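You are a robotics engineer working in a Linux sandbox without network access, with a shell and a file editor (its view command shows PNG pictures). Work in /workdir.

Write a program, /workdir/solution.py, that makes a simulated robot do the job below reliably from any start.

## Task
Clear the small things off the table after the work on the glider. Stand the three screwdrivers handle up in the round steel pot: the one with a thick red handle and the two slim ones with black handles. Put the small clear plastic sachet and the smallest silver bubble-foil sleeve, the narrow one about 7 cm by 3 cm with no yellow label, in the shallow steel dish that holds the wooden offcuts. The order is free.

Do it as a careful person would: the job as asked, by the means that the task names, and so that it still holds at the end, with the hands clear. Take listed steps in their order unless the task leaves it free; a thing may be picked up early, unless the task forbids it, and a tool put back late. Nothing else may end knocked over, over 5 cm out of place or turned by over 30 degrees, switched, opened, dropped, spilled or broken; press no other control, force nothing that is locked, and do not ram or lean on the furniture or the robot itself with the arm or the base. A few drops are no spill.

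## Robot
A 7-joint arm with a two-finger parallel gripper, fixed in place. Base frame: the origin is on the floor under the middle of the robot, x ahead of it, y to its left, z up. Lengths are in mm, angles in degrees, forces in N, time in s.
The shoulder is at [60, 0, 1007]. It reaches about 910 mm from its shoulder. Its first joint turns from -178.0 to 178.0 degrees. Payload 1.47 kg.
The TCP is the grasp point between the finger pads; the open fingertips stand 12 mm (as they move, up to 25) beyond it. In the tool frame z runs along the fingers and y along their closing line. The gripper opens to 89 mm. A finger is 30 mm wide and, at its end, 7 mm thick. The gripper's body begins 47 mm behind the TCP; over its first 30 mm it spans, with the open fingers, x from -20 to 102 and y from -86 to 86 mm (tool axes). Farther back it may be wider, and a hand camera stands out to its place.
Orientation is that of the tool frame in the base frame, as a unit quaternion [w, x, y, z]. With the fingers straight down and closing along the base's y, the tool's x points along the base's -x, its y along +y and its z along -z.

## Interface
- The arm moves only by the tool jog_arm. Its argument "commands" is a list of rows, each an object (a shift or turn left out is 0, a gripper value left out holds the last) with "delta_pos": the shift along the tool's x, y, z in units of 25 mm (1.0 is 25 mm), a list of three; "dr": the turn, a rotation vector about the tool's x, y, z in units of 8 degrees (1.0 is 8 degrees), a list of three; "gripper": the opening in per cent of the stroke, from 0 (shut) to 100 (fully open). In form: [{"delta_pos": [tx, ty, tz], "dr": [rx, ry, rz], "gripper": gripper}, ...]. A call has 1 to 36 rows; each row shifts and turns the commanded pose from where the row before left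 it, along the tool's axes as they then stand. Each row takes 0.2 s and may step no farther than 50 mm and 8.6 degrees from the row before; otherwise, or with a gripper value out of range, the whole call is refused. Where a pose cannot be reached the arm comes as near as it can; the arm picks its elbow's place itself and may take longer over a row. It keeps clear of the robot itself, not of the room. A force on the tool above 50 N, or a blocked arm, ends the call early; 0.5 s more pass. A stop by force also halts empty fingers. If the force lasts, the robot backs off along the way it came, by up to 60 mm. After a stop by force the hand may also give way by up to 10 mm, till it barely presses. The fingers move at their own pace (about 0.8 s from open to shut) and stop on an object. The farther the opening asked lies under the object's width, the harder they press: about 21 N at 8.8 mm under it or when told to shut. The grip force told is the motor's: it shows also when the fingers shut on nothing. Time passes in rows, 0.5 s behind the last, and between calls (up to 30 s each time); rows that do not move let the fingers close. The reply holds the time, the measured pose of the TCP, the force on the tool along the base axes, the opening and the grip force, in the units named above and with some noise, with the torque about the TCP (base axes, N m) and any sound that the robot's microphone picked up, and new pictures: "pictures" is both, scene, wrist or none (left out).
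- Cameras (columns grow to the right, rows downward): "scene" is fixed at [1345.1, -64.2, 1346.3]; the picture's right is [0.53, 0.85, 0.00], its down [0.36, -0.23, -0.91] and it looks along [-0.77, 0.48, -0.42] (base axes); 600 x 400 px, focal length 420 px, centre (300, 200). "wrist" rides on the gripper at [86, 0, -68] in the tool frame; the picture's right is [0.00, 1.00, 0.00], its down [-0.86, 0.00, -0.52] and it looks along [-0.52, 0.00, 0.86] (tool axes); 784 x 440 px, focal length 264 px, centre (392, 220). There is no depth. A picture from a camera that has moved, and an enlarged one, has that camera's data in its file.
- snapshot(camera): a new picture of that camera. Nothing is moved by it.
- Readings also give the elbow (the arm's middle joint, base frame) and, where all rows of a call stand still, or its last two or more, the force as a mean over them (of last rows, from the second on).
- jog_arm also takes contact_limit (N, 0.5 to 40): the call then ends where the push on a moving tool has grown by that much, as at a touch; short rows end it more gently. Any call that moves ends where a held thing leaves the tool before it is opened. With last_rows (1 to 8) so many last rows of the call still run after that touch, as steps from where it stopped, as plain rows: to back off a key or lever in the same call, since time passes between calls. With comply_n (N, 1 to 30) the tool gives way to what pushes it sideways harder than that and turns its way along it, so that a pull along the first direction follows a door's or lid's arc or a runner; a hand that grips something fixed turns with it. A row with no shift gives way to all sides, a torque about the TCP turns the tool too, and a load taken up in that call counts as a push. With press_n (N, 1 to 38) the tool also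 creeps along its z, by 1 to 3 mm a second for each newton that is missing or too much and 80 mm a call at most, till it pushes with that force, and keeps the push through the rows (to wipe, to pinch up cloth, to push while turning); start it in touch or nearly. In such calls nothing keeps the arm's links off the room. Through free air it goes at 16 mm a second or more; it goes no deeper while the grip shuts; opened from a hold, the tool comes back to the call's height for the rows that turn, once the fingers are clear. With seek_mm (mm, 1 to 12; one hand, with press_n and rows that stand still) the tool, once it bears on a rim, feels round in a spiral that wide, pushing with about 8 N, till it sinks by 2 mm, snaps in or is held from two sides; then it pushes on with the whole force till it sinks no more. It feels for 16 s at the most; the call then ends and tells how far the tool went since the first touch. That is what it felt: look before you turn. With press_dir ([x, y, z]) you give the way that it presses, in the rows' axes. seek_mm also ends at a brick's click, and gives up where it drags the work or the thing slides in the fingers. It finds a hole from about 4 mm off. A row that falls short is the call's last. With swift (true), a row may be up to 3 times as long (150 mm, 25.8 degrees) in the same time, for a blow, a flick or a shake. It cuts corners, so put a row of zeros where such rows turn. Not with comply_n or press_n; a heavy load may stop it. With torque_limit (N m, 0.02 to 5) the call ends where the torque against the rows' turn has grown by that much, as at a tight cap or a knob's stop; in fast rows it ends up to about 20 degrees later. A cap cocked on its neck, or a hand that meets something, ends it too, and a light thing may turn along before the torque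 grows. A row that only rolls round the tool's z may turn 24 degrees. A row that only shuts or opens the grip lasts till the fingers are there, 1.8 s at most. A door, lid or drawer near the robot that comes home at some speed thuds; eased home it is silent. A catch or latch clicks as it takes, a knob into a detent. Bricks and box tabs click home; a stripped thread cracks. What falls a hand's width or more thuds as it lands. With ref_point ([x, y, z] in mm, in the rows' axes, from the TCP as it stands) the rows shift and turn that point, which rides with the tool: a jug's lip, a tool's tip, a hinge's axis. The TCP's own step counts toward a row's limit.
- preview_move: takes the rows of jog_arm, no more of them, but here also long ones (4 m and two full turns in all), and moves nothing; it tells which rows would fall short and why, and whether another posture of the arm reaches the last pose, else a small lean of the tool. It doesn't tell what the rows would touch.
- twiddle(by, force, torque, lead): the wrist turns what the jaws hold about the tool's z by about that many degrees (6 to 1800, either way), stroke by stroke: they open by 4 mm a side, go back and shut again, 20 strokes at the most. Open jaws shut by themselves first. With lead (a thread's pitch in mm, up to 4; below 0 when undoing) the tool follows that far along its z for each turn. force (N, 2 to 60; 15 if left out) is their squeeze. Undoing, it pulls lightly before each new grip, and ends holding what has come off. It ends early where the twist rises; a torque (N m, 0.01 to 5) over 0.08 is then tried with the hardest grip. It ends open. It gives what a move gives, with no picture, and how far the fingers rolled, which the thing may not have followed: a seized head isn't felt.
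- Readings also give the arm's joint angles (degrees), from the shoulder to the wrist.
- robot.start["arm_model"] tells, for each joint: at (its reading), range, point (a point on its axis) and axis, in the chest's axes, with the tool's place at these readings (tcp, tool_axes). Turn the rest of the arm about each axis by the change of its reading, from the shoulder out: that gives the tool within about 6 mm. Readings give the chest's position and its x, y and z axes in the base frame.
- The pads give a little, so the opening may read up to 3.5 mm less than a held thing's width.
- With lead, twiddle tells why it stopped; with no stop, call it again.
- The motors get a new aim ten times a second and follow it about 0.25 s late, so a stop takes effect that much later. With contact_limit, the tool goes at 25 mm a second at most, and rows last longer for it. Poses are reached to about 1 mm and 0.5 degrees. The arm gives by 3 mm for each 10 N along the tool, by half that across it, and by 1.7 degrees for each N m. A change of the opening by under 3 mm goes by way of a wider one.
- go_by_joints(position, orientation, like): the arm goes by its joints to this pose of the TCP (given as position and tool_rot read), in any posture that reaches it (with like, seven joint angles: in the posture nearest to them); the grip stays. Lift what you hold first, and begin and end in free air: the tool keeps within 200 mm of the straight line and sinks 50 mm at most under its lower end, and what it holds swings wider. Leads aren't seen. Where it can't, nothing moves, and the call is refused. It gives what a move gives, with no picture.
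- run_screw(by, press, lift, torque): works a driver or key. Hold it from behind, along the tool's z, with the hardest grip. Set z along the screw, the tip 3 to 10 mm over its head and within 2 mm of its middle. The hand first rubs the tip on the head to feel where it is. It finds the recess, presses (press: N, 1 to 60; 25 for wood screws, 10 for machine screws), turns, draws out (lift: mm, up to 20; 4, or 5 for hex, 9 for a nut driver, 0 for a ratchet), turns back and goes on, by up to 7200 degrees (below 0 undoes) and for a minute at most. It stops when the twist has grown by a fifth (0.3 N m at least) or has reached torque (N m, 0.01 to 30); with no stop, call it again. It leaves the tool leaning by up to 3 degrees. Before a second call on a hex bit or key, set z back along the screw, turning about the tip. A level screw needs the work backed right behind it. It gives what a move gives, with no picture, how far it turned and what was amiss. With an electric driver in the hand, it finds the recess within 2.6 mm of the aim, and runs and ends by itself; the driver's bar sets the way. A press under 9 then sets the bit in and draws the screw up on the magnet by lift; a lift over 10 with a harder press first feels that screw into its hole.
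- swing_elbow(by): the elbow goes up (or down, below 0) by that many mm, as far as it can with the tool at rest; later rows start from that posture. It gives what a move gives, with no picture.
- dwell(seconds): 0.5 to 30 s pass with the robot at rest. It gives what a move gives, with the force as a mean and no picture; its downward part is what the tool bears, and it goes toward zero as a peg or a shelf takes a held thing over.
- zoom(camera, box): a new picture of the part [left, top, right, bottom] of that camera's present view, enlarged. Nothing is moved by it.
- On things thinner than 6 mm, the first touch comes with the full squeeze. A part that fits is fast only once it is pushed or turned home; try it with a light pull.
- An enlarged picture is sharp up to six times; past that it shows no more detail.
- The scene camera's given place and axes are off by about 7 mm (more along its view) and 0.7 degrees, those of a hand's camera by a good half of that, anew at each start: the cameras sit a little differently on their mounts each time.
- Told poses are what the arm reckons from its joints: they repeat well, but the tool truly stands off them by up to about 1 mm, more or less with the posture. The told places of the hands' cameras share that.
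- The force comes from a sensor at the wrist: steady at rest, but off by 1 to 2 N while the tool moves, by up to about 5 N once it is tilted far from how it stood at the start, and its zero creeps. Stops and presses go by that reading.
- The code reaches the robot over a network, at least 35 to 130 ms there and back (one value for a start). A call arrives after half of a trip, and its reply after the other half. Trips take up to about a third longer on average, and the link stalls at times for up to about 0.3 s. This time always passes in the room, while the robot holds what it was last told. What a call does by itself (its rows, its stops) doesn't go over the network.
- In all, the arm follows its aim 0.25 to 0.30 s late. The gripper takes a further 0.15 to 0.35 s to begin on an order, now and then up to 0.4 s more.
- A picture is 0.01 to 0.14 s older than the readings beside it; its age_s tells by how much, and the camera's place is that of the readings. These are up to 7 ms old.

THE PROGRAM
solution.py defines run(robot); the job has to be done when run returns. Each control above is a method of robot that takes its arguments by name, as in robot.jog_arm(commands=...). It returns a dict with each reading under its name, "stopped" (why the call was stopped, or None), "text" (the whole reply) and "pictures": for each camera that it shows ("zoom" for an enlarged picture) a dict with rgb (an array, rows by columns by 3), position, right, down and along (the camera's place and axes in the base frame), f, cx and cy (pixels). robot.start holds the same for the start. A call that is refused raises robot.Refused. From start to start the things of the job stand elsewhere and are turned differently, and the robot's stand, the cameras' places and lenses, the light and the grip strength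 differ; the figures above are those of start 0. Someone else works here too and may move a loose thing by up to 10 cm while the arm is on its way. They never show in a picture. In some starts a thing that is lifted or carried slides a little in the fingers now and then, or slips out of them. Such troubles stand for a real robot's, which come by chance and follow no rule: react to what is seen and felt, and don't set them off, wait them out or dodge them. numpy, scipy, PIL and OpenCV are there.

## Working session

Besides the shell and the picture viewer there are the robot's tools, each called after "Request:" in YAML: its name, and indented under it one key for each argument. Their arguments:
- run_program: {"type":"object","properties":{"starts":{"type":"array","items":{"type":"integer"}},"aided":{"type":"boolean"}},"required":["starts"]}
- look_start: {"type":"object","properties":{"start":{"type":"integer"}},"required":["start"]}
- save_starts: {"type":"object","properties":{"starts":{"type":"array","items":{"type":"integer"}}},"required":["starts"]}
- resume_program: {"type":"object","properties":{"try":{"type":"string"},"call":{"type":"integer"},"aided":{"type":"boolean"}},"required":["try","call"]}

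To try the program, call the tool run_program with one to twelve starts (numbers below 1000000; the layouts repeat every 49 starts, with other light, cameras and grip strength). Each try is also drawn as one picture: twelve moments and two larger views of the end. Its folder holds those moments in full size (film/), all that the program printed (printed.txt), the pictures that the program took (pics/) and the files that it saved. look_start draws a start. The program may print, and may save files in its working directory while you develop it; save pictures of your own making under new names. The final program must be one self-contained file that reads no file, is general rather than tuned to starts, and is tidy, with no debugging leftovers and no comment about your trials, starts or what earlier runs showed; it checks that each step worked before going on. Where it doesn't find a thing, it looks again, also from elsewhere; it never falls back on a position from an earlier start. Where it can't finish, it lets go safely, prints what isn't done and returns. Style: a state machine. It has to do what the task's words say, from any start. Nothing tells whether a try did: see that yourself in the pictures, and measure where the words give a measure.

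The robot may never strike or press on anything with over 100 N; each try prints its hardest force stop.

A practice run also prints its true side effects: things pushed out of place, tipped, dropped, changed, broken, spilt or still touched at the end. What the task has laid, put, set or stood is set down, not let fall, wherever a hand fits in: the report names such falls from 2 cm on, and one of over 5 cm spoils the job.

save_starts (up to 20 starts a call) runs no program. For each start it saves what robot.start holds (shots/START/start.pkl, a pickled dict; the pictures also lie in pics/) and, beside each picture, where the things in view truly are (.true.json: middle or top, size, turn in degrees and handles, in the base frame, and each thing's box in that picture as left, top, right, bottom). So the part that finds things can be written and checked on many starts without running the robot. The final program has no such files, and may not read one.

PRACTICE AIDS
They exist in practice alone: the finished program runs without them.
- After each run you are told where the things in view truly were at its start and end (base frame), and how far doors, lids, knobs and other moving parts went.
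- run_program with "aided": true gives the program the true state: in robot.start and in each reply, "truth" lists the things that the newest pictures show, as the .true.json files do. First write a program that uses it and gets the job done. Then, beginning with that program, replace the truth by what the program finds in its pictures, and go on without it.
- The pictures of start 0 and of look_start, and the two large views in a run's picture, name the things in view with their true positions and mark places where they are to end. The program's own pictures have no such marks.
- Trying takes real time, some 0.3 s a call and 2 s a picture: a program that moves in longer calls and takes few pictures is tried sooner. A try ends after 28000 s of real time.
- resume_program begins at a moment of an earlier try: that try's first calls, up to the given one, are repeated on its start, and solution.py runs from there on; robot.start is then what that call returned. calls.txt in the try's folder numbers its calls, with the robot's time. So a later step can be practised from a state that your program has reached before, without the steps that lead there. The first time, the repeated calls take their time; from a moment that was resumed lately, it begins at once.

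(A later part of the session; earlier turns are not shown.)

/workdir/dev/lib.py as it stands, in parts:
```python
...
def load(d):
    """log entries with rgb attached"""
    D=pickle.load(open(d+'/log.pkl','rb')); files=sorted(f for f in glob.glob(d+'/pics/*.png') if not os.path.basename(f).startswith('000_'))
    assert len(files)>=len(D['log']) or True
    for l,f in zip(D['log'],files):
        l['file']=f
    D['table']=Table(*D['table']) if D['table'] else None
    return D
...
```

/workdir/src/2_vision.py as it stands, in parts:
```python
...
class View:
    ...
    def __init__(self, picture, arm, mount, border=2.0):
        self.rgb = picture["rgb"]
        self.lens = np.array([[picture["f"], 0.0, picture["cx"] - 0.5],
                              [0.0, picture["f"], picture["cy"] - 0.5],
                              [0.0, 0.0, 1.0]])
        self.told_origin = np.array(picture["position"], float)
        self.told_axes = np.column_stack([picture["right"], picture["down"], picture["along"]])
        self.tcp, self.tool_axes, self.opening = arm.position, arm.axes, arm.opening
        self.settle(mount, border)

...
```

Request:
run_program:
  starts: [224,24,231,206]

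```text
start 224: the program ran to its end; ended at 360 s after 230 calls; force stops 0; side effects: none; picture: runs/035_start224/film.png
truly, at the start (base frame, mm): hex driver middle [554.0, 441.0, 804.0], turned -151.0 degrees; brush pot middle [718.0, 95.0, 840.0], turned 22.0 degrees; foam model stand middle [726.0, 638.0, 943.0], turned -45.0 degrees; precision screwdriver middle [535.0, 17.0, 804.0], turned -174.0 degrees; flat screwdriver middle [614.0, 188.0, 809.0], turned 24.0 degrees; padded propeller sleeve middle [271.0, 488.0, 804.0], turned 47.0 degrees; parts dish middle [360.0, 347.0, 809.0], turned -45.0 degrees; small spares sachet middle [205.0, 406.0, 802.0], turned 39.0 degrees; balsa offcut middle [373.0, 315.0, 810.0], turned -65.0 degrees; balsa offcut middle [358.0, 347.0, 810.0], turned -95.0 degrees; balsa offcut middle [343.0, 378.0, 810.0], turned -125.0 degrees; starboard pushrod middle [649.0, 564.0, 1093.0], slid to -0.7 (shut -3.0, open 3.0); port pushrod middle [638.0, 577.0, 1093.0], slid to -0.0 (shut -3.0, open 3.0); starboard aileron middle [747.0, 452.0, 1086.0], turned to 5.5 degrees (shut -18.0, open 18.0); port servo lead middle [675.0, 570.0, 1096.0]; carbon glider wing middle [650.0, 579.0, 1095.0], turned -45.0 degrees
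truly, at the end (base frame, mm): hex driver middle [725.0, 90.0, 854.0], turned 11.0 degrees; brush pot middle [718.0, 95.0, 840.0], turned 22.0 degrees; foam model stand middle [726.0, 638.0, 943.0], turned -45.0 degrees; precision screwdriver middle [724.0, 107.0, 859.0], turned 4.0 degrees; flat screwdriver middle [719.0, 83.0, 873.0], turned -75.0 degrees; padded propeller sleeve middle [391.0, 350.0, 808.0], turned 117.0 degrees; parts dish middle [357.0, 352.0, 809.0], turned -46.0 degrees; small spares sachet middle [315.0, 353.0, 806.0], turned 76.0 degrees; balsa offcut middle [368.0, 320.0, 810.0], turned -66.0 degrees; balsa offcut middle [358.0, 351.0, 810.0], turned -83.0 degrees; balsa offcut middle [340.0, 384.0, 810.0], turned -126.0 degrees; port aileron middle [524.0, 679.0, 1086.0], turned to 0.0 degrees (shut -18.0, open 18.0); carbon glider wing middle [650.0, 579.0, 1095.0], turned -45.0 degrees; port servo lead middle [675.0, 570.0, 1096.0]
truly, parts that move: starboard pushrod slides from -3 (shut) to 3 (open) mm: -0.7 at the start, -0.7 to -0.7 on the way, -0.7 at the end; port pushrod slides from -3 (shut) to 3 (open) mm: -0 at the start, -0 to -0 on the way, -0 at the end; starboard aileron turns from -18 (shut) to 18 (open) degrees: 5.5 at the start, 5.5 to 5.5 on the way, 5.5 at the end; port aileron turns from -18 (shut) to 18 (open) degrees: 0 at the start, 0 to 0 on the way, 0 at the end; checker test button slides from 0 (shut) to 2 (open) mm: -0 at the start, -0 to -0 on the way, -0 at the end
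grasp: the foil sleeve no longer shows in its place
Done: the all-black screwdriver is in the steel pot.
Done: the steel-capped black screwdriver is in the steel pot.
Done: the red screwdriver is in the steel pot.
Done: the foil sleeve is in the steel dish.
Done: the clear sachet is in the steel dish.

start 24: the program ran to its end; ended at 361 s after 248 calls; force stops 0; side effects: none; picture: runs/035_start24/film.png
truly, at the start (base frame, mm): hex driver middle [589.0, 406.0, 804.0], turned -151.0 degrees; brush pot middle [580.0, 144.0, 840.0], turned 103.0 degrees; foam model stand middle [761.0, 603.0, 943.0], turned -45.0 degrees; precision screwdriver middle [721.0, -32.0, 804.0], turned -60.0 degrees; flat screwdriver middle [590.0, -17.0, 809.0], turned -77.0 degrees; padded propeller sleeve middle [300.0, 490.0, 804.0], turned 98.0 degrees; parts dish middle [396.0, 311.0, 809.0], turned -45.0 degrees; small spares sachet middle [209.0, 358.0, 802.0], turned 76.0 degrees; balsa offcut middle [378.0, 343.0, 810.0], turned -125.0 degrees; balsa offcut middle [393.0, 311.0, 810.0], turned -95.0 degrees; balsa offcut middle [408.0, 279.0, 810.0], turned -65.0 degrees; port aileron middle [559.0, 644.0, 1086.0], turned to 0.0 degrees (shut -18.0, open 18.0); carbon glider wing middle [685.0, 544.0, 1095.0], turned -45.0 degrees
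truly, at the end (base frame, mm): hex driver middle [580.0, 136.0, 854.0], turned -39.0 degrees; brush pot middle [580.0, 144.0, 840.0], turned 103.0 degrees; foam model stand middle [761.0, 603.0, 943.0], turned -45.0 degrees; precision screwdriver middle [589.0, 144.0, 858.0], turned -40.0 degrees; flat screwdriver middle [584.0, 140.0, 875.0], turned -45.0 degrees; padded propeller sleeve middle [422.0, 323.0, 808.0], turned 115.0 degrees; parts dish middle [396.0, 312.0, 809.0], turned -45.0 degrees; small spares sachet middle [357.0, 320.0, 806.0], turned 69.0 degrees; balsa offcut middle [409.0, 281.0, 810.0], turned -65.0 degrees; balsa offcut middle [393.0, 312.0, 810.0], turned -95.0 degrees; balsa offcut middle [378.0, 344.0, 810.0], turned -125.0 degrees; port aileron middle [559.0, 644.0, 1086.0], turned to 0.0 degrees (shut -18.0, open 18.0); carbon glider wing middle [685.0, 544.0, 1095.0], turned -45.0 degrees
truly, parts that move: port aileron turns from -18 (shut) to 18 (open) degrees: 0 at the start, 0 to 0 on the way, 0 at the end; starboard aileron turns from -18 (shut) to 18 (open) degrees: 5.5 at the start, 5.5 to 5.5 on the way, 5.5 at the end; checker test button slides from 0 (shut) to 2 (open) mm: -0 at the start, -0 to -0 on the way, -0 at the end; charger mode dial turns from -35 (shut) to 35 (open) degrees: -35 at the start, -35 to -35 on the way, -35 at the end; servo tester knob turns from -70 (shut) to 70 (open) degrees: 0 at the start, 0 to 0 on the way, 0 at the end
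grasp: the all-black screwdriver no longer shows in its place
Done: the all-black screwdriver is in the steel pot.
Done: the steel-capped black screwdriver is in the steel pot.
Done: the red screwdriver is in the steel pot.
Done: the foil sleeve is in the steel dish.
Done: the clear sachet is in the steel dish.

start 231: the program ran to its end; ended at 349 s after 224 calls; force stops 0; side effects: none; picture: runs/035_start231/film.png
truly, at the start (base frame, mm): hex driver middle [554.0, 441.0, 804.0], turned -151.0 degrees; brush pot middle [667.0, 156.0, 840.0], turned -151.0 degrees; foam model stand middle [726.0, 638.0, 943.0], turned -45.0 degrees; precision screwdriver middle [599.0, 43.0, 804.0], turned -115.0 degrees; flat screwdriver middle [453.0, 40.0, 809.0], turned -26.0 degrees; padded propeller sleeve middle [295.0, 525.0, 804.0], turned 37.0 degrees; parts dish middle [360.0, 347.0, 809.0], turned -45.0 degrees; small spares sachet middle [169.0, 446.0, 802.0], turned 176.0 degrees; balsa offcut middle [343.0, 378.0, 810.0], turned -125.0 degrees; balsa offcut middle [358.0, 347.0, 810.0], turned -95.0 degrees; balsa offcut middle [373.0, 315.0, 810.0], turned -65.0 degrees
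truly, at the end (base frame, mm): hex driver middle [666.0, 147.0, 854.0], turned -51.0 degrees; brush pot middle [667.0, 156.0, 840.0], turned -151.0 degrees; foam model stand middle [726.0, 638.0, 943.0], turned -45.0 degrees; precision screwdriver middle [678.0, 156.0, 858.0], turned -43.0 degrees; flat screwdriver middle [672.0, 151.0, 875.0], turned -50.0 degrees; padded propeller sleeve middle [390.0, 351.0, 808.0], turned 119.0 degrees; parts dish middle [362.0, 348.0, 809.0], turned -45.0 degrees; small spares sachet middle [317.0, 356.0, 806.0], turned 78.0 degrees; balsa offcut middle [374.0, 316.0, 810.0], turned -65.0 degrees; balsa offcut middle [359.0, 348.0, 810.0], turned -95.0 degrees; balsa offcut middle [344.0, 379.0, 810.0], turned -125.0 degrees; port aileron middle [524.0, 679.0, 1086.0], turned to 0.0 degrees (shut -18.0, open 18.0); carbon glider wing middle [650.0, 579.0, 1095.0], turned -45.0 degrees
truly, parts that move: port aileron turns from -18 (shut) to 18 (open) degrees: 0 at the start, 0 to 0 on the way, 0 at the end; starboard aileron turns from -18 (shut) to 18 (open) degrees: 5.5 at the start, 5.5 to 5.5 on the way, 5.5 at the end; checker test button slides from 0 (shut) to 2 (open) mm: -0 at the start, -0 to -0 on the way, -0 at the end; servo tester knob turns from -70 (shut) to 70 (open) degrees: 0 at the start, 0 to 0 on the way, 0 at the end
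approach: the red screwdriver no longer shows in its place
Done: the all-black screwdriver is in the steel pot.
Done: the steel-capped black screwdriver is in the steel pot.
Done: the red screwdriver is in the steel pot.
Done: the foil sleeve is in the steel dish.
Done: the clear sachet is in the steel dish.

start 206: the program ran to its end; ended at 329 s after 210 calls; force stops 0; side effects: none; picture: runs/035_start206/film.png
truly, at the start (base frame, mm): hex driver middle [554.0, 512.0, 804.0], turned -151.0 degrees; brush pot middle [690.0, 152.0, 840.0], turned -115.0 degrees; foam model stand middle [726.0, 709.0, 943.0], turned -45.0 degrees; precision screwdriver middle [665.0, 292.0, 804.0], turned -73.0 degrees; flat screwdriver middle [445.0, 134.0, 809.0], turned 110.0 degrees; padded propeller sleeve middle [288.0, 627.0, 804.0], turned 53.0 degrees; parts dish middle [360.0, 417.0, 809.0], turned -45.0 degrees; small spares sachet middle [190.0, 507.0, 802.0], turned -101.0 degrees
truly, at the end (base frame, mm): brush pot middle [690.0, 152.0, 840.0], turned -115.0 degrees; foam model stand middle [726.0, 709.0, 943.0], turned -45.0 degrees; flat screwdriver middle [689.0, 145.0, 875.0], turned -58.0 degrees; padded propeller sleeve middle [389.0, 428.0, 808.0], turned 122.0 degrees; parts dish middle [365.0, 421.0, 809.0], turned -44.0 degrees; small spares sachet middle [325.0, 432.0, 806.0], turned -115.0 degrees; balsa offcut middle [374.0, 385.0, 810.0], turned -47.0 degrees; balsa offcut middle [360.0, 420.0, 810.0], turned -99.0 degrees; balsa offcut middle [346.0, 452.0, 810.0], turned -124.0 degrees
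truly, parts that move: starboard aileron turns from -18 (shut) to 18 (open) degrees: 5.5 at the start, 5.5 to 5.5 on the way, 5.5 at the end; port pushrod slides from -3 (shut) to 3 (open) mm: -0 at the start, -0 to -0 on the way, -0 at the end; checker test button slides from 0 (shut) to 2 (open) mm: -0 at the start, -0 to -0 on the way, -0 at the end; charger mode dial turns from -35 (shut) to 35 (open) degrees: -35 at the start, -35 to -35 on the way, -35 at the end; port aileron turns from -18 (shut) to 18 (open) degrees: 0 at the start, 0 to 0 on the way, 0 at the end
Done: the all-black screwdriver is in the steel pot.
Done: the steel-capped black screwdriver is in the steel pot.
Done: the red screwdriver is in the steel pot.
Done: the foil sleeve is in the steel dish.
Done: the clear sachet is in the steel dish.
```

Request:
run_program:
  starts: [36,37,38,39,40,41,42,43,44,45,46,47]

```text
start 36: the program ran to its end; ended at 383 s after 250 calls; force stops 0; side effects: none; picture: runs/036_start36/film.png
truly, at the start (base frame, mm): hex driver middle [519.0, 476.0, 804.0], turned -151.0 degrees; brush pot middle [425.0, 422.0, 840.0], turned -123.0 degrees; foam model stand middle [691.0, 674.0, 943.0], turned -45.0 degrees; precision screwdriver middle [744.0, 173.0, 804.0], turned 27.0 degrees; flat screwdriver middle [445.0, 212.0, 809.0], turned -95.0 degrees; padded propeller sleeve middle [174.0, 538.0, 804.0], turned 81.0 degrees; parts dish middle [325.0, 382.0, 809.0], turned -45.0 degrees; small spares sachet middle [67.0, 345.0, 802.0], turned 139.0 degrees; balsa offcut middle [337.0, 350.0, 810.0], turned -65.0 degrees; balsa offcut middle [322.0, 382.0, 810.0], turned -95.0 degrees
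truly, at the end (base frame, mm): hex driver middle [438.0, 418.0, 858.0], turned -11.0 degrees; brush pot middle [426.0, 424.0, 840.0], turned -124.0 degrees; foam model stand middle [691.0, 674.0, 943.0], turned -45.0 degrees; precision screwdriver middle [434.0, 426.0, 857.0], turned 3.0 degrees; flat screwdriver middle [430.0, 413.0, 873.0], turned -49.0 degrees; padded propeller sleeve middle [351.0, 388.0, 808.0], turned 115.0 degrees; parts dish middle [325.0, 382.0, 809.0], turned -45.0 degrees; small spares sachet middle [281.0, 390.0, 806.0], turned 77.0 degrees; balsa offcut middle [337.0, 350.0, 810.0], turned -65.0 degrees; balsa offcut middle [321.0, 381.0, 810.0], turned -93.0 degrees; balsa offcut middle [307.0, 414.0, 810.0], turned -125.0 degrees; port aileron middle [489.0, 714.0, 1086.0], turned to 0.0 degrees (shut -18.0, open 18.0); carbon glider wing middle [614.0, 615.0, 1095.0], turned -45.0 degrees
truly, parts that move: port aileron turns from -18 (shut) to 18 (open) degrees: 0 at the start, 0 to 0 on the way, 0 at the end; starboard aileron turns from -18 (shut) to 18 (open) degrees: 5.5 at the start, 5.5 to 5.5 on the way, 5.5 at the end; checker test button slides from 0 (shut) to 2 (open) mm: -0 at the start, -0 to -0 on the way, -0 at the end; battery checker bay contact slides from 0 (shut) to 2 (open) mm: -0 at the start, -0 to -0 on the way, -0 at the end; port pushrod slides from -3 (shut) to 3 (open) mm: -0 at the start, -0 to -0 on the way, -0 at the end
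grasp: stopped in row 6: the held thing left the tool; the commanded pose is now the measured one
Done: the all-black screwdriver is in the steel pot.
Done: the steel-capped black screwdriver is in the steel pot.
Done: the red screwdriver is in the steel pot.
Done: the foil sleeve is in the steel dish.
Done: the clear sachet is in the steel dish.

start 37: the program ran to its end; ended at 365 s after 234 calls; force stops 0; side effects: none; picture: runs/036_start37/film.png
truly, at the start (base frame, mm): hex driver middle [589.0, 476.0, 804.0], turned -151.0 degrees; brush pot middle [556.0, 308.0, 840.0], turned -126.0 degrees; foam model stand middle [762.0, 673.0, 943.0], turned -45.0 degrees; precision screwdriver middle [533.0, 157.0, 804.0], turned -8.0 degrees; flat screwdriver middle [361.0, 242.0, 809.0], turned -55.0 degrees; padded propeller sleeve middle [320.0, 581.0, 804.0], turned 19.0 degrees; parts dish middle [396.0, 382.0, 809.0], turned -45.0 degrees; small spares sachet middle [210.0, 452.0, 802.0], turned 161.0 degrees; balsa offcut middle [408.0, 350.0, 810.0], turned -65.0 degrees; balsa offcut middle [393.0, 382.0, 810.0], turned -95.0 degrees; balsa offcut middle [378.0, 414.0, 810.0], turned -125.0 degrees
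truly, at the end (base frame, mm): hex driver middle [559.0, 317.0, 854.0], turned 121.0 degrees; brush pot middle [556.0, 308.0, 840.0], turned -126.0 degrees; foam model stand middle [762.0, 673.0, 943.0], turned -45.0 degrees; precision screwdriver middle [545.0, 312.0, 858.0], turned 111.0 degrees; flat screwdriver middle [553.0, 313.0, 875.0], turned 109.0 degrees; padded propeller sleeve middle [426.0, 387.0, 808.0], turned 118.0 degrees; parts dish middle [398.0, 384.0, 809.0], turned -44.0 degrees; small spares sachet middle [357.0, 392.0, 806.0], turned 78.0 degrees; balsa offcut middle [411.0, 352.0, 810.0], turned -64.0 degrees; balsa offcut middle [396.0, 384.0, 810.0], turned -94.0 degrees; balsa offcut middle [380.0, 416.0, 810.0], turned -124.0 degrees
truly, parts that move: starboard aileron turns from -18 (shut) to 18 (open) degrees: 5.5 at the start, 5.5 to 5.5 on the way, 5.5 at the end; port aileron turns from -18 (shut) to 18 (open) degrees: 0 at the start, 0 to 0 on the way, 0 at the end; second folding propeller half turns from 0 (shut) to 85 (open) degrees: -0 at the start, -0 to -0 on the way, -0 at the end; servo tester knob turns from -70 (shut) to 70 (open) degrees: 0 at the start, 0 to 0 on the way, 0 at the end
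grasp: the fingers came down on something
Done: the all-black screwdriver is in the steel pot.
Done: the steel-capped black screwdriver is in the steel pot.
Done: the red screwdriver is in the steel pot.
Done: the foil sleeve is in the steel dish.
Done: the clear sachet is in the steel dish.

start 38: the program ran to its end; ended at 306 s after 208 calls; force stops 0; side effects: none; picture: runs/036_start38/film.png
truly, at the start (base frame, mm): hex driver middle [653.0, -130.0, 804.0], turned 164.0 degrees; brush pot middle [522.0, -264.0, 840.0], turned 21.0 degrees; foam model stand middle [915.0, -113.0, 943.0], turned -90.0 degrees; precision screwdriver middle [650.0, -459.0, 804.0], turned -158.0 degrees; flat screwdriver middle [280.0, -353.0, 809.0], turned -176.0 degrees; padded propeller sleeve middle [548.0, 98.0, 804.0], turned -17.0 degrees; parts dish middle [450.0, -60.0, 809.0], turned -90.0 degrees; small spares sachet middle [320.0, -6.0, 802.0], turned -144.0 degrees
truly, at the end (base frame, mm): hex driver middle [518.0, -272.0, 854.0], turned -67.0 degrees; brush pot middle [522.0, -264.0, 840.0], turned 21.0 degrees; foam model stand middle [915.0, -113.0, 943.0], turned -90.0 degrees; precision screwdriver middle [530.0, -269.0, 858.0], turned -73.0 degrees; flat screwdriver middle [513.0, -274.0, 874.0], turned -96.0 degrees; padded propeller sleeve middle [474.0, -75.0, 808.0], turned 74.0 degrees; parts dish middle [452.0, -60.0, 809.0], turned -89.0 degrees; small spares sachet middle [434.0, -27.0, 806.0], turned -155.0 degrees; balsa offcut middle [450.0, -58.0, 810.0], turned -139.0 degrees; balsa offcut middle [438.0, -92.0, 810.0], turned -109.0 degrees; balsa offcut middle [461.0, -25.0, 810.0], turned -169.0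 degrees; port pushrod middle [809.0, -94.0, 1093.0], slid to -0.0 (shut -3.0, open 3.0); port aileron middle [801.0, 59.0, 1086.0], turned to 0.0 degrees (shut -18.0, open 18.0); carbon glider wing middle [819.0, -100.0, 1095.0], turned -90.0 degrees; starboard aileron middle [798.0, -259.0, 1086.0], turned to 5.5 degrees (shut -18.0, open 18.0); padded wing sleeve middle [716.0, -74.0, 806.0], turned -90.0 degrees
truly, parts that move: port pushrod slides from -3 (shut) to 3 (open) mm: -0 at the start, -0 to -0 on the way, -0 at the end; starboard aileron turns from -18 (shut) to 18 (open) degrees: 5.5 at the start, 5.5 to 5.5 on the way, 5.5 at the end; port aileron turns from -18 (shut) to 18 (open) degrees: 0 at the start, 0 to 0 on the way, 0 at the end; servo tester knob turns from -70 (shut) to 70 (open) degrees: 0 at the start, 0 to 0 on the way, 0 at the end; servo tester switch slides from 0 (shut) to 12 (open) mm: 0 at the start, 0 to 0 on the way, 0 at the end; checker test button slides from 0 (shut) to 2 (open) mm: -0 at the start, -0 to -0 on the way, -0 at the end; battery checker bay contact slides from 0 (shut) to 2 (open) mm: -0 at the start, -0 to -0 on the way, -0 at the end
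grasp: the all-black screwdriver no longer shows in its place
Done: the all-black screwdriver is in the steel pot.
Done: the steel-capped black screwdriver is in the steel pot.
Done: the red screwdriver is in the steel pot.
Done: the foil sleeve is in the steel dish.
Done: the clear sachet is in the steel dish.

start 39: the program ran to its end; ended at 375 s after 236 calls; force stops 0; side effects: none; picture: runs/036_start39/film.png
truly, at the start (base frame, mm): hex driver middle [589.0, 406.0, 804.0], turned -151.0 degrees; brush pot middle [614.0, 118.0, 840.0], turned -86.0 degrees; foam model stand middle [761.0, 603.0, 943.0], turned -45.0 degrees; precision screwdriver middle [612.0, 260.0, 804.0], turned -45.0 degrees; flat screwdriver middle [286.0, 169.0, 809.0], turned 102.0 degrees; padded propeller sleeve middle [329.0, 463.0, 804.0], turned -40.0 degrees; parts dish middle [396.0, 311.0, 809.0], turned -45.0 degrees; small spares sachet middle [207.0, 409.0, 802.0], turned -74.0 degrees; balsa offcut middle [408.0, 279.0, 810.0], turned -65.0 degrees
truly, at the end (base frame, mm): hex driver middle [613.0, 109.0, 854.0], turned -44.0 degrees; brush pot middle [614.0, 118.0, 840.0], turned -86.0 degrees; foam model stand middle [761.0, 603.0, 943.0], turned -45.0 degrees; precision screwdriver middle [624.0, 116.0, 858.0], turned -51.0 degrees; flat screwdriver middle [617.0, 113.0, 875.0], turned -57.0 degrees; padded propeller sleeve middle [423.0, 315.0, 808.0], turned 117.0 degrees; parts dish middle [397.0, 312.0, 809.0], turned -45.0 degrees; small spares sachet middle [355.0, 323.0, 806.0], turned -120.0 degrees; balsa offcut middle [391.0, 310.0, 810.0], turned -91.0 degrees; balsa offcut middle [409.0, 280.0, 810.0], turned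 -65.0 degrees; balsa offcut middle [379.0, 344.0, 810.0], turned -125.0 degrees; port aileron middle [559.0, 644.0, 1086.0], turned to 0.0 degrees (shut -18.0, open 18.0); carbon glider wing middle [685.0, 544.0, 1095.0], turned -45.0 degrees
truly, parts that move: starboard aileron turns from -18 (shut) to 18 (open) degrees: 5.5 at the start, 5.5 to 5.5 on the way, 5.5 at the end; port aileron turns from -18 (shut) to 18 (open) degrees: 0 at the start, 0 to 0 on the way, 0 at the end; checker test button slides from 0 (shut) to 2 (open) mm: -0 at the start, -0 to -0 on the way, -0 at the end
grasp: the red screwdriver no longer shows in its place
Done: the all-black screwdriver is in the steel pot.
Done: the steel-capped black screwdriver is in the steel pot.
Done: the red screwdriver is in the steel pot.
Done: the foil sleeve is in the steel dish.
Done: the clear sachet is in the steel dish.

start 40: the program ran to its end; ended at 327 s after 212 calls; force stops 0; side effects: none; picture: runs/036_start40/film.png
truly, at the start (base frame, mm): hex driver middle [654.0, -80.0, 804.0], turned 164.0 degrees; brush pot middle [468.0, -412.0, 840.0], turned -113.0 degrees; foam model stand middle [915.0, -63.0, 943.0], turned -90.0 degrees; precision screwdriver middle [333.0, -265.0, 804.0], turned 6.0 degrees; flat screwdriver middle [554.0, -276.0, 809.0], turned 83.0 degrees; padded propeller sleeve middle [547.0, 89.0, 804.0], turned -135.0 degrees; parts dish middle [450.0, -10.0, 809.0], turned -90.0 degrees; small spares sachet middle [393.0, 235.0, 802.0], turned 76.0 degrees; balsa offcut middle [436.0, -41.0, 810.0], turned -110.0 degrees
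truly, at the end (base frame, mm): hex driver middle [462.0, -416.0, 854.0], turned -101.0 degrees; brush pot middle [468.0, -412.0, 840.0], turned -113.0 degrees; foam model stand middle [915.0, -63.0, 943.0], turned -90.0 degrees; precision screwdriver middle [472.0, -421.0, 858.0], turned -105.0 degrees; flat screwdriver middle [465.0, -417.0, 875.0], turned -110.0 degrees; padded propeller sleeve middle [476.0, -28.0, 808.0], turned 57.0 degrees; parts dish middle [451.0, -10.0, 809.0], turned -90.0 degrees; small spares sachet middle [427.0, 27.0, 806.0], turned 31.0 degrees; balsa offcut middle [449.0, -8.0, 810.0], turned -140.0 degrees; balsa offcut middle [461.0, 25.0, 810.0], turned -170.0 degrees; balsa offcut middle [437.0, -41.0, 810.0], turned -110.0 degrees; port aileron middle [801.0, 109.0, 1086.0], turned to 0.0 degrees (shut -18.0, open 18.0); carbon glider wing middle [819.0, -50.0, 1095.0], turned -90.0 degrees; starboard servo lead middle [837.0, -88.0, 1093.0]; starboard aileron middle [798.0, -209.0, 1086.0], turned to 5.5 degrees (shut -18.0, open 18.0); padded wing sleeve middle [716.0, -24.0, 806.0], turned -90.0 degrees
truly, parts that move: starboard aileron turns from -18 (shut) to 18 (open) degrees: 5.5 at the start, 5.5 to 5.5 on the way, 5.5 at the end; port aileron turns from -18 (shut) to 18 (open) degrees: 0 at the start, 0 to 0 on the way, 0 at the end; servo tester knob turns from -70 (shut) to 70 (open) degrees: 0 at the start, 0 to 0 on the way, 0 at the end; checker test button slides from 0 (shut) to 2 (open) mm: -0 at the start, -0 to -0 on the way, -0 at the end
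grasp: the all-black screwdriver no longer shows in its place
Done: the all-black screwdriver is in the steel pot.
Done: the steel-capped black screwdriver is in the steel pot.
Done: the red screwdriver is in the steel pot.
Done: the foil sleeve is in the steel dish.
Done: the clear sachet is in the steel dish.

start 41: the program ran to its end; ended at 425 s after 273 calls; force stops 0; side effects: none; picture: runs/036_start41/film.png
truly, at the start (base frame, mm): hex driver middle [589.0, 476.0, 804.0], turned -151.0 degrees; brush pot middle [514.0, 337.0, 840.0], turned -48.0 degrees; foam model stand middle [761.0, 674.0, 943.0], turned -45.0 degrees; precision screwdriver middle [705.0, 288.0, 804.0], turned -47.0 degrees; flat screwdriver middle [728.0, 140.0, 809.0], turned -48.0 degrees; padded propeller sleeve middle [261.0, 592.0, 804.0], turned 13.0 degrees; parts dish middle [396.0, 382.0, 809.0], turned -45.0 degrees; small spares sachet middle [152.0, 393.0, 802.0], turned 71.0 degrees; balsa offcut middle [408.0, 350.0, 810.0], turned -65.0 degrees; balsa offcut middle [393.0, 382.0, 810.0], turned -95.0 degrees; balsa offcut middle [378.0, 414.0, 810.0], turned -125.0 degrees
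truly, at the end (base frame, mm): hex driver middle [516.0, 345.0, 854.0], turned 119.0 degrees; brush pot middle [514.0, 337.0, 840.0], turned -48.0 degrees; foam model stand middle [761.0, 674.0, 943.0], turned -45.0 degrees; precision screwdriver middle [504.0, 341.0, 858.0], turned 114.0 degrees; flat screwdriver middle [512.0, 343.0, 875.0], turned 110.0 degrees; padded propeller sleeve middle [422.0, 390.0, 808.0], turned 118.0 degrees; parts dish middle [397.0, 384.0, 809.0], turned -45.0 degrees; small spares sachet middle [353.0, 392.0, 806.0], turned 77.0 degrees; balsa offcut middle [410.0, 352.0, 810.0], turned -64.0 degrees; balsa offcut middle [393.0, 383.0, 810.0], turned -91.0 degrees; balsa offcut middle [379.0, 416.0, 810.0], turned -125.0 degrees
truly, parts that move: starboard aileron turns from -18 (shut) to 18 (open) degrees: 5.5 at the start, 5.5 to 5.5 on the way, 5.5 at the end; charger mode dial turns from -35 (shut) to 35 (open) degrees: -35 at the start, -35 to -35 on the way, -35 at the end; port aileron turns from -18 (shut) to 18 (open) degrees: 0 at the start, 0 to 0 on the way, 0 at the end; second folding propeller half turns from 0 (shut) to 85 (open) degrees: -0 at the start, -0 to -0 on the way, -0 at the end
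grasp: the steel-capped black screwdriver slipped out
stand: stopped in row 10: the held thing left the tool; the commanded pose is now the measured one
Done: the all-black screwdriver is in the steel pot.
Done: the steel-capped black screwdriver is in the steel pot.
Done: the red screwdriver is in the steel pot.
Done: the foil sleeve is in the steel dish.
Done: the clear sachet is in the steel dish.

start 42: the program ran to its end; ended at 317 s after 207 calls; force stops 0; side effects: none; picture: runs/036_start42/film.png
truly, at the start (base frame, mm): hex driver middle [519.0, 476.0, 804.0], turned -151.0 degrees; brush pot middle [594.0, 126.0, 840.0], turned -175.0 degrees; foam model stand middle [691.0, 674.0, 943.0], turned -45.0 degrees; precision screwdriver middle [544.0, 52.0, 804.0], turned 111.0 degrees; flat screwdriver middle [394.0, 91.0, 809.0], turned 49.0 degrees; padded propeller sleeve middle [190.0, 524.0, 804.0], turned 71.0 degrees; parts dish middle [325.0, 382.0, 809.0], turned -45.0 degrees; small spares sachet middle [136.0, 312.0, 802.0], turned 90.0 degrees; balsa offcut middle [307.0, 414.0, 810.0], turned -125.0 degrees; balsa offcut middle [322.0, 382.0, 810.0], turned -95.0 degrees; balsa offcut middle [337.0, 350.0, 810.0], turned -65.0 degrees; port aileron middle [489.0, 714.0, 1086.0], turned to 0.0 degrees (shut -18.0, open 18.0)
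truly, at the end (base frame, mm): hex driver middle [593.0, 118.0, 854.0], turned -46.0 degrees; brush pot middle [594.0, 126.0, 840.0], turned -175.0 degrees; foam model stand middle [691.0, 674.0, 943.0], turned -45.0 degrees; precision screwdriver middle [604.0, 121.0, 860.0], turned -19.0 degrees; flat screwdriver middle [599.0, 123.0, 875.0], turned -54.0 degrees; padded propeller sleeve middle [352.0, 391.0, 808.0], turned 118.0 degrees; parts dish middle [325.0, 386.0, 809.0], turned -45.0 degrees; small spares sachet middle [282.0, 395.0, 806.0], turned 77.0 degrees; balsa offcut middle [337.0, 354.0, 810.0], turned -65.0 degrees; balsa offcut middle [324.0, 385.0, 810.0], turned -90.0 degrees; balsa offcut middle [307.0, 417.0, 810.0], turned -125.0 degrees; port aileron middle [489.0, 714.0, 1086.0], turned to 0.0 degrees (shut -18.0, open 18.0); carbon glider wing middle [614.0, 615.0, 1095.0], turned -45.0 degrees
truly, parts that move: port aileron turns from -18 (shut) to 18 (open) degrees: 0 at the start, 0 to 0 on the way, 0 at the end; starboard aileron turns from -18 (shut) to 18 (open) degrees: 5.5 at the start, 5.5 to 5.5 on the way, 5.5 at the end; checker test button slides from 0 (shut) to 2 (open) mm: -0 at the start, -0 to -0 on the way, -0 at the end; servo tester knob turns from -70 (shut) to 70 (open) degrees: 0 at the start, 0 to 0 on the way, 0 at the end
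Done: the all-black screwdriver is in the steel pot.
Done: the steel-capped black screwdriver is in the steel pot.
Done: the red screwdriver is in the steel pot.
Done: the foil sleeve is in the steel dish.
Done: the clear sachet is in the steel dish.

start 43: the program ran to its end; ended at 329 s after 205 calls; force stops 0; side effects: none; picture: runs/036_start43/film.png
truly, at the start (base frame, mm): hex driver middle [554.0, 441.0, 804.0], turned -151.0 degrees; brush pot middle [552.0, 311.0, 840.0], turned -15.0 degrees; foam model stand middle [726.0, 638.0, 943.0], turned -45.0 degrees; precision screwdriver middle [468.0, -15.0, 804.0], turned -164.0 degrees; flat screwdriver middle [608.0, -72.0, 809.0], turned -63.0 degrees; padded propeller sleeve middle [277.0, 538.0, 804.0], turned 45.0 degrees; parts dish middle [360.0, 347.0, 809.0], turned -45.0 degrees; small spares sachet middle [136.0, 329.0, 802.0], turned -38.0 degrees; balsa offcut middle [373.0, 315.0, 810.0], turned -65.0 degrees; balsa offcut middle [358.0, 347.0, 810.0], turned -95.0 degrees; balsa offcut middle [343.0, 378.0, 810.0], turned -125.0 degrees
truly, at the end (base frame, mm): hex driver middle [552.0, 326.0, 858.0], turned 144.0 degrees; brush pot middle [552.0, 311.0, 840.0], turned -15.0 degrees; foam model stand middle [726.0, 638.0, 943.0], turned -45.0 degrees; precision screwdriver middle [544.0, 314.0, 858.0], turned 125.0 degrees; flat screwdriver middle [556.0, 293.0, 877.0], turned -79.0 degrees; padded propeller sleeve middle [390.0, 351.0, 808.0], turned 119.0 degrees; parts dish middle [362.0, 348.0, 809.0], turned -45.0 degrees; small spares sachet middle [322.0, 359.0, 806.0], turned -118.0 degrees; balsa offcut middle [374.0, 316.0, 810.0],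 turned -65.0 degrees; balsa offcut middle [359.0, 348.0, 810.0], turned -95.0 degrees; balsa offcut middle [344.0, 379.0, 810.0], turned -125.0 degrees; port aileron middle [524.0, 679.0, 1086.0], turned to 0.0 degrees (shut -18.0, open 18.0); carbon glider wing middle [650.0, 579.0, 1095.0], turned -45.0 degrees
truly, parts that move: port aileron turns from -18 (shut) to 18 (open) degrees: 0 at the start, 0 to 0 on the way, 0 at the end; starboard aileron turns from -18 (shut) to 18 (open) degrees: 5.5 at the start, 5.5 to 5.5 on the way, 5.5 at the end; checker test button slides from 0 (shut) to 2 (open) mm: -0 at the start, -0 to -0 on the way, -0 at the end; second folding propeller half turns from 0 (shut) to 85 (open) degrees: -0 at the start, -0 to -0 on the way, -0 at the end
Done: the all-black screwdriver is in the steel pot.
Done: the steel-capped black screwdriver is in the steel pot.
Done: the red screwdriver is in the steel pot.
Done: the foil sleeve is in the steel dish.
Done: the clear sachet is in the steel dish.

start 44: the program ran to its end; ended at 386 s after 254 calls; force stops 0; side effects: none; picture: runs/036_start44/film.png
truly, at the start (base frame, mm): hex driver middle [519.0, 476.0, 804.0], turned -151.0 degrees; brush pot middle [570.0, 222.0, 840.0], turned -44.0 degrees; foam model stand middle [691.0, 673.0, 943.0], turned -45.0 degrees; precision screwdriver middle [636.0, 169.0, 804.0], turned -132.0 degrees; flat screwdriver middle [443.0, 67.0, 809.0], turned -162.0 degrees; padded propeller sleeve middle [272.0, 532.0, 804.0], turned -136.0 degrees; parts dish middle [325.0, 382.0, 809.0], turned -45.0 degrees; small spares sachet middle [73.0, 415.0, 802.0], turned -161.0 degrees
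truly, at the end (base frame, mm): hex driver middle [571.0, 215.0, 854.0], turned -41.0 degrees; brush pot middle [570.0, 222.0, 840.0], turned -44.0 degrees; foam model stand middle [691.0, 673.0, 943.0], turned -45.0 degrees; precision screwdriver middle [580.0, 222.0, 858.0], turned -41.0 degrees; flat screwdriver middle [574.0, 218.0, 875.0], turned -45.0 degrees; padded propeller sleeve middle [349.0, 390.0, 808.0], turned 114.0 degrees; parts dish middle [320.0, 386.0, 809.0], turned -47.0 degrees; small spares sachet middle [284.0, 392.0, 806.0], turned 69.0 degrees; balsa offcut middle [332.0, 354.0, 810.0], turned -67.0 degrees; balsa offcut middle [321.0, 385.0, 810.0], turned -86.0 degrees; balsa offcut middle [305.0, 418.0, 810.0], turned -125.0 degrees; port aileron middle [489.0, 714.0, 1086.0], turned to 0.0 degrees (shut -18.0, open 18.0); carbon glider wing middle [614.0, 614.0, 1095.0], turned -45.0 degrees
truly, parts that move: starboard aileron turns from -18 (shut) to 18 (open) degrees: 5.5 at the start, 5.5 to 5.5 on the way, 5.5 at the end; port aileron turns from -18 (shut) to 18 (open) degrees: 0 at the start, 0 to 0 on the way, 0 at the end; checker test button slides from 0 (shut) to 2 (open) mm: -0 at the start, -0 to -0 on the way, -0 at the end; second folding propeller half turns from 0 (shut) to 85 (open) degrees: -0 at the start, -0 to -0 on the way, -0 at the end
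grasp: the clear sachet no longer shows in its place
grasp: stopped in row 6: the held thing left the tool; the commanded pose is now the measured one
lay: stopped in row 9: the held thing left the tool; the commanded pose is now the measured one
Done: the all-black screwdriver is in the steel pot.
Done: the steel-capped black screwdriver is in the steel pot.
Done: the red screwdriver is in the steel pot.
Done: the foil sleeve is in the steel dish.
Done: the clear sachet is in the steel dish.

start 45: the program ran to its end; ended at 315 s after 206 calls; force stops 0; side effects: none; picture: runs/036_start45/film.png
truly, at the start (base frame, mm): hex driver middle [589.0, 476.0, 804.0], turned -151.0 degrees; brush pot middle [491.0, 305.0, 840.0], turned 128.0 degrees; foam model stand middle [761.0, 674.0, 943.0], turned -45.0 degrees; precision screwdriver middle [446.0, 147.0, 804.0], turned 58.0 degrees; flat screwdriver middle [567.0, 60.0, 809.0], turned 110.0 degrees; padded propeller sleeve middle [302.0, 529.0, 804.0], turned 2.0 degrees; parts dish middle [396.0, 382.0, 809.0], turned -45.0 degrees; small spares sachet middle [183.0, 375.0, 802.0], turned 96.0 degrees
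truly, at the end (base frame, mm): hex driver middle [496.0, 312.0, 854.0], turned 105.0 degrees; brush pot middle [491.0, 305.0, 840.0], turned 128.0 degrees; foam model stand middle [761.0, 674.0, 943.0], turned -45.0 degrees; precision screwdriver middle [483.0, 310.0, 858.0], turned 110.0 degrees; flat screwdriver middle [489.0, 310.0, 875.0], turned 105.0 degrees; padded propeller sleeve middle [424.0, 389.0, 808.0], turned 119.0 degrees; parts dish middle [397.0, 383.0, 809.0], turned -45.0 degrees; small spares sachet middle [353.0, 393.0, 806.0], turned 77.0 degrees; balsa offcut middle [409.0, 352.0, 810.0], turned -65.0 degrees; balsa offcut middle [394.0, 383.0, 810.0], turned -95.0 degrees; balsa offcut middle [379.0, 415.0, 810.0], turned -125.0 degrees
truly, parts that move: starboard aileron turns from -18 (shut) to 18 (open) degrees: 5.5 at the start, 5.5 to 5.5 on the way, 5.5 at the end; port aileron turns from -18 (shut) to 18 (open) degrees: 0 at the start, 0 to 0 on the way, 0 at the end
Done: the all-black screwdriver is in the steel pot.
Done: the steel-capped black screwdriver is in the steel pot.
Done: the red screwdriver is in the steel pot.
Done: the foil sleeve is in the steel dish.
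Done: the clear sachet is in the steel dish.

start 46: the program ran to its end; ended at 392 s after 258 calls; force stops 0; side effects: none; picture: runs/036_start46/film.png
truly, at the start (base frame, mm): hex driver middle [589.0, 476.0, 804.0], turned -151.0 degrees; brush pot middle [700.0, 156.0, 840.0], turned 56.0 degrees; foam model stand middle [761.0, 674.0, 943.0], turned -45.0 degrees; precision screwdriver middle [590.0, -13.0, 804.0], turned -99.0 degrees; flat screwdriver middle [491.0, 253.0, 809.0], turned -98.0 degrees; padded propeller sleeve middle [325.0, 518.0, 804.0], turned -44.0 degrees; parts dish middle [396.0, 382.0, 809.0], turned -45.0 degrees; small spares sachet middle [231.0, 401.0, 802.0], turned -38.0 degrees
truly, at the end (base frame, mm): hex driver middle [706.0, 151.0, 854.0], turned 2.0 degrees; brush pot middle [700.0, 156.0, 840.0], turned 56.0 degrees; foam model stand middle [761.0, 674.0, 943.0], turned -45.0 degrees; precision screwdriver middle [687.0, 150.0, 860.0], turned -93.0 degrees; flat screwdriver middle [705.0, 144.0, 873.0], turned -52.0 degrees; padded propeller sleeve middle [424.0, 390.0, 808.0], turned 118.0 degrees; parts dish middle [397.0, 384.0, 809.0], turned -44.0 degrees; small spares sachet middle [360.0, 394.0, 806.0], turned -110.0 degrees; balsa offcut middle [410.0, 352.0, 810.0], turned -64.0 degrees; balsa offcut middle [394.0, 383.0, 810.0], turned -94.0 degrees; balsa offcut middle [379.0, 415.0, 810.0], turned -124.0 degrees
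truly, parts that move: starboard aileron turns from -18 (shut) to 18 (open) degrees: 5.5 at the start, 5.5 to 5.5 on the way, 5.5 at the end; checker test button slides from 0 (shut) to 2 (open) mm: -0 at the start, -0 to -0 on the way, -0 at the end; port aileron turns from -18 (shut) to 18 (open) degrees: 0 at the start, 0 to 0 on the way, 0 at the end; servo tester knob turns from -70 (shut) to 70 (open) degrees: 0 at the start, 0 to 0 on the way, 0 at the end
stand: stopped in row 12: the held thing left the tool; the commanded pose is now the measured one
grasp: the foil sleeve no longer shows in its place
grasp: stopped in row 6: the held thing left the tool; the commanded pose is now the measured one
Done: the all-black screwdriver is in the steel pot.
Done: the steel-capped black screwdriver is in the steel pot.
Done: the red screwdriver is in the steel pot.
Done: the foil sleeve is in the steel dish.
Done: the clear sachet is in the steel dish.

start 47: the program ran to its end; ended at 390 s after 256 calls; force stops 0; side effects: none; picture: runs/036_start47/film.png
truly, at the start (base frame, mm): hex driver middle [589.0, 406.0, 804.0], turned -151.0 degrees; brush pot middle [549.0, 280.0, 840.0], turned 133.0 degrees; foam model stand middle [761.0, 603.0, 943.0], turned -45.0 degrees; precision screwdriver middle [810.0, -51.0, 804.0], turned 60.0 degrees; flat screwdriver middle [377.0, 101.0, 809.0], turned -7.0 degrees; padded propeller sleeve middle [303.0, 537.0, 804.0], turned -107.0 degrees; parts dish middle [396.0, 311.0, 809.0], turned -45.0 degrees; small spares sachet middle [272.0, 383.0, 802.0], turned -46.0 degrees; balsa offcut middle [408.0, 279.0, 810.0], turned -65.0 degrees; balsa offcut middle [393.0, 311.0, 810.0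], turned -95.0 degrees; balsa offcut middle [378.0, 343.0, 810.0], turned -125.0 degrees; port aileron middle [559.0, 644.0, 1086.0], turned to 0.0 degrees (shut -18.0, open 18.0); carbon glider wing middle [685.0, 544.0, 1095.0], turned -45.0 degrees; padded wing sleeve middle [594.0, 490.0, 806.0], turned -45.0 degrees; starboard aileron middle [782.0, 417.0, 1086.0], turned to 5.5 degrees (shut -18.0, open 18.0)
truly, at the end (base frame, mm): hex driver middle [551.0, 272.0, 854.0], turned -29.0 degrees; brush pot middle [549.0, 280.0, 840.0], turned 133.0 degrees; foam model stand middle [761.0, 603.0, 943.0], turned -45.0 degrees; precision screwdriver middle [558.0, 281.0, 858.0], turned -34.0 degrees; flat screwdriver middle [552.0, 275.0, 875.0], turned -42.0 degrees; padded propeller sleeve middle [421.0, 316.0, 808.0], turned 109.0 degrees; parts dish middle [396.0, 312.0, 809.0], turned -45.0 degrees; small spares sachet middle [361.0, 326.0, 806.0], turned -110.0 degrees; balsa offcut middle [408.0, 280.0, 810.0], turned -65.0 degrees; balsa offcut middle [393.0, 312.0, 810.0], turned -95.0 degrees; balsa offcut middle [379.0, 344.0, 810.0], turned -125.0 degrees; port aileron middle [559.0, 644.0, 1086.0], turned to 0.0 degrees (shut -18.0, open 18.0); carbon glider wing middle [685.0, 544.0, 1095.0], turned -45.0 degrees
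truly, parts that move: port aileron turns from -18 (shut) to 18 (open) degrees: 0 at the start, 0 to 0 on the way, 0 at the end; starboard aileron turns from -18 (shut) to 18 (open) degrees: 5.5 at the start, 5.5 to 5.5 on the way, 5.5 at the end; battery safe lid turns from 0 (shut) to 108 (open) degrees: -0 at the start, -0 to -0 on the way, -0 at the end; checker test button slides from 0 (shut) to 2 (open) mm: -0 at the start, -0 to -0 on the way, -0 at the end; charger mode dial turns from -35 (shut) to 35 (open) degrees: -35 at the start, -35 to -35 on the way, -35 at the end; charger current dial turns from -35 (shut) to 35 (open) degrees: -35 at the start, -35 to -35 on the way, -35 at the end; battery checker bay contact slides from 0 (shut) to 2 (open) mm: -0 at the start, -0 to -0 on the way, -0 at the end; second folding propeller half turns from 0 (shut) to 85 (open) degrees: -0 at the start, -0 to -0 on the way, -0 at the end
grasp: the steel-capped black screwdriver no longer shows in its place
Done: the all-black screwdriver is in the steel pot.
Done: the steel-capped black screwdriver is in the steel pot.
Done: the red screwdriver is in the steel pot.
Done: the foil sleeve is in the steel dish.
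Done: the clear sachet is in the steel dish.
```

```bash
cd /workdir && ls runs/036_start36/film; cat > dev/ends.py <<'E'
import glob,json,sys,numpy as np,cv2
POTS={36:(425,422),37:(556,308),38:(522,-264),39:(614,118),40:(468,-412),41:(514,337),42:(594,126),43:(552,311),44:(570,222),45:(491,305),46:(700,156),47:(549,280),224:(718,95),24:(580,144),231:(667,156),206:(690,152)}
ims=[]
for d in sorted(glob.glob('runs/035_*'))+sorted(glob.glob('runs/036_*')):
    s=int(d.split('start')[-1]); zs=sorted(glob.glob(d+'/pics/*_zoom.png'))
    pot=None
    for f in zs:
        p=json.load(open(f[:-4]+'.json')); im=cv2.imread(f)
        r=(np.r_[POTS[s],880]-p['position'])@np.column_stack([p['right'],p['down'],p['along']])
        u=p['f']*r[:2]/r[2]+[p['cx'],p['cy']]
        if r[2]>0 and np.abs(u/im.shape[1::-1]-0.5).max()<0.15: pot=im
    for im in (pot,cv2.imread(zs[-1])):
        k=min(240/im.shape[1],200/im.shape[0]); im=cv2.resize(im,None,fx=k,fy=k,interpolation=cv2.INTER_AREA)
        im=np.ascontiguousarray(np.pad(im,((0,200-im.shape[0]),(0,240-im.shape[1]),(0,0))))
        cv2.putText(im,str(s),(4,18),0,0.6,(255,255,255),2); ims.append(im)
while len(ims)%6: ims.append(ims[0]*0)
cv2.imwrite('/tmp/ends.png',np.vstack([np.hstack(ims[i:i+6]) for i in range(0,len(ims),6)]))
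E
python3 dev/ends.py
```

```text
00_0s.png
01_17s.png
02_54s.png
03_70s.png
04_95s.png
05_119s.png
06_152s.png
07_179s.png
08_230s.png
09_271s.png
10_340s.png
11_383s.png
```

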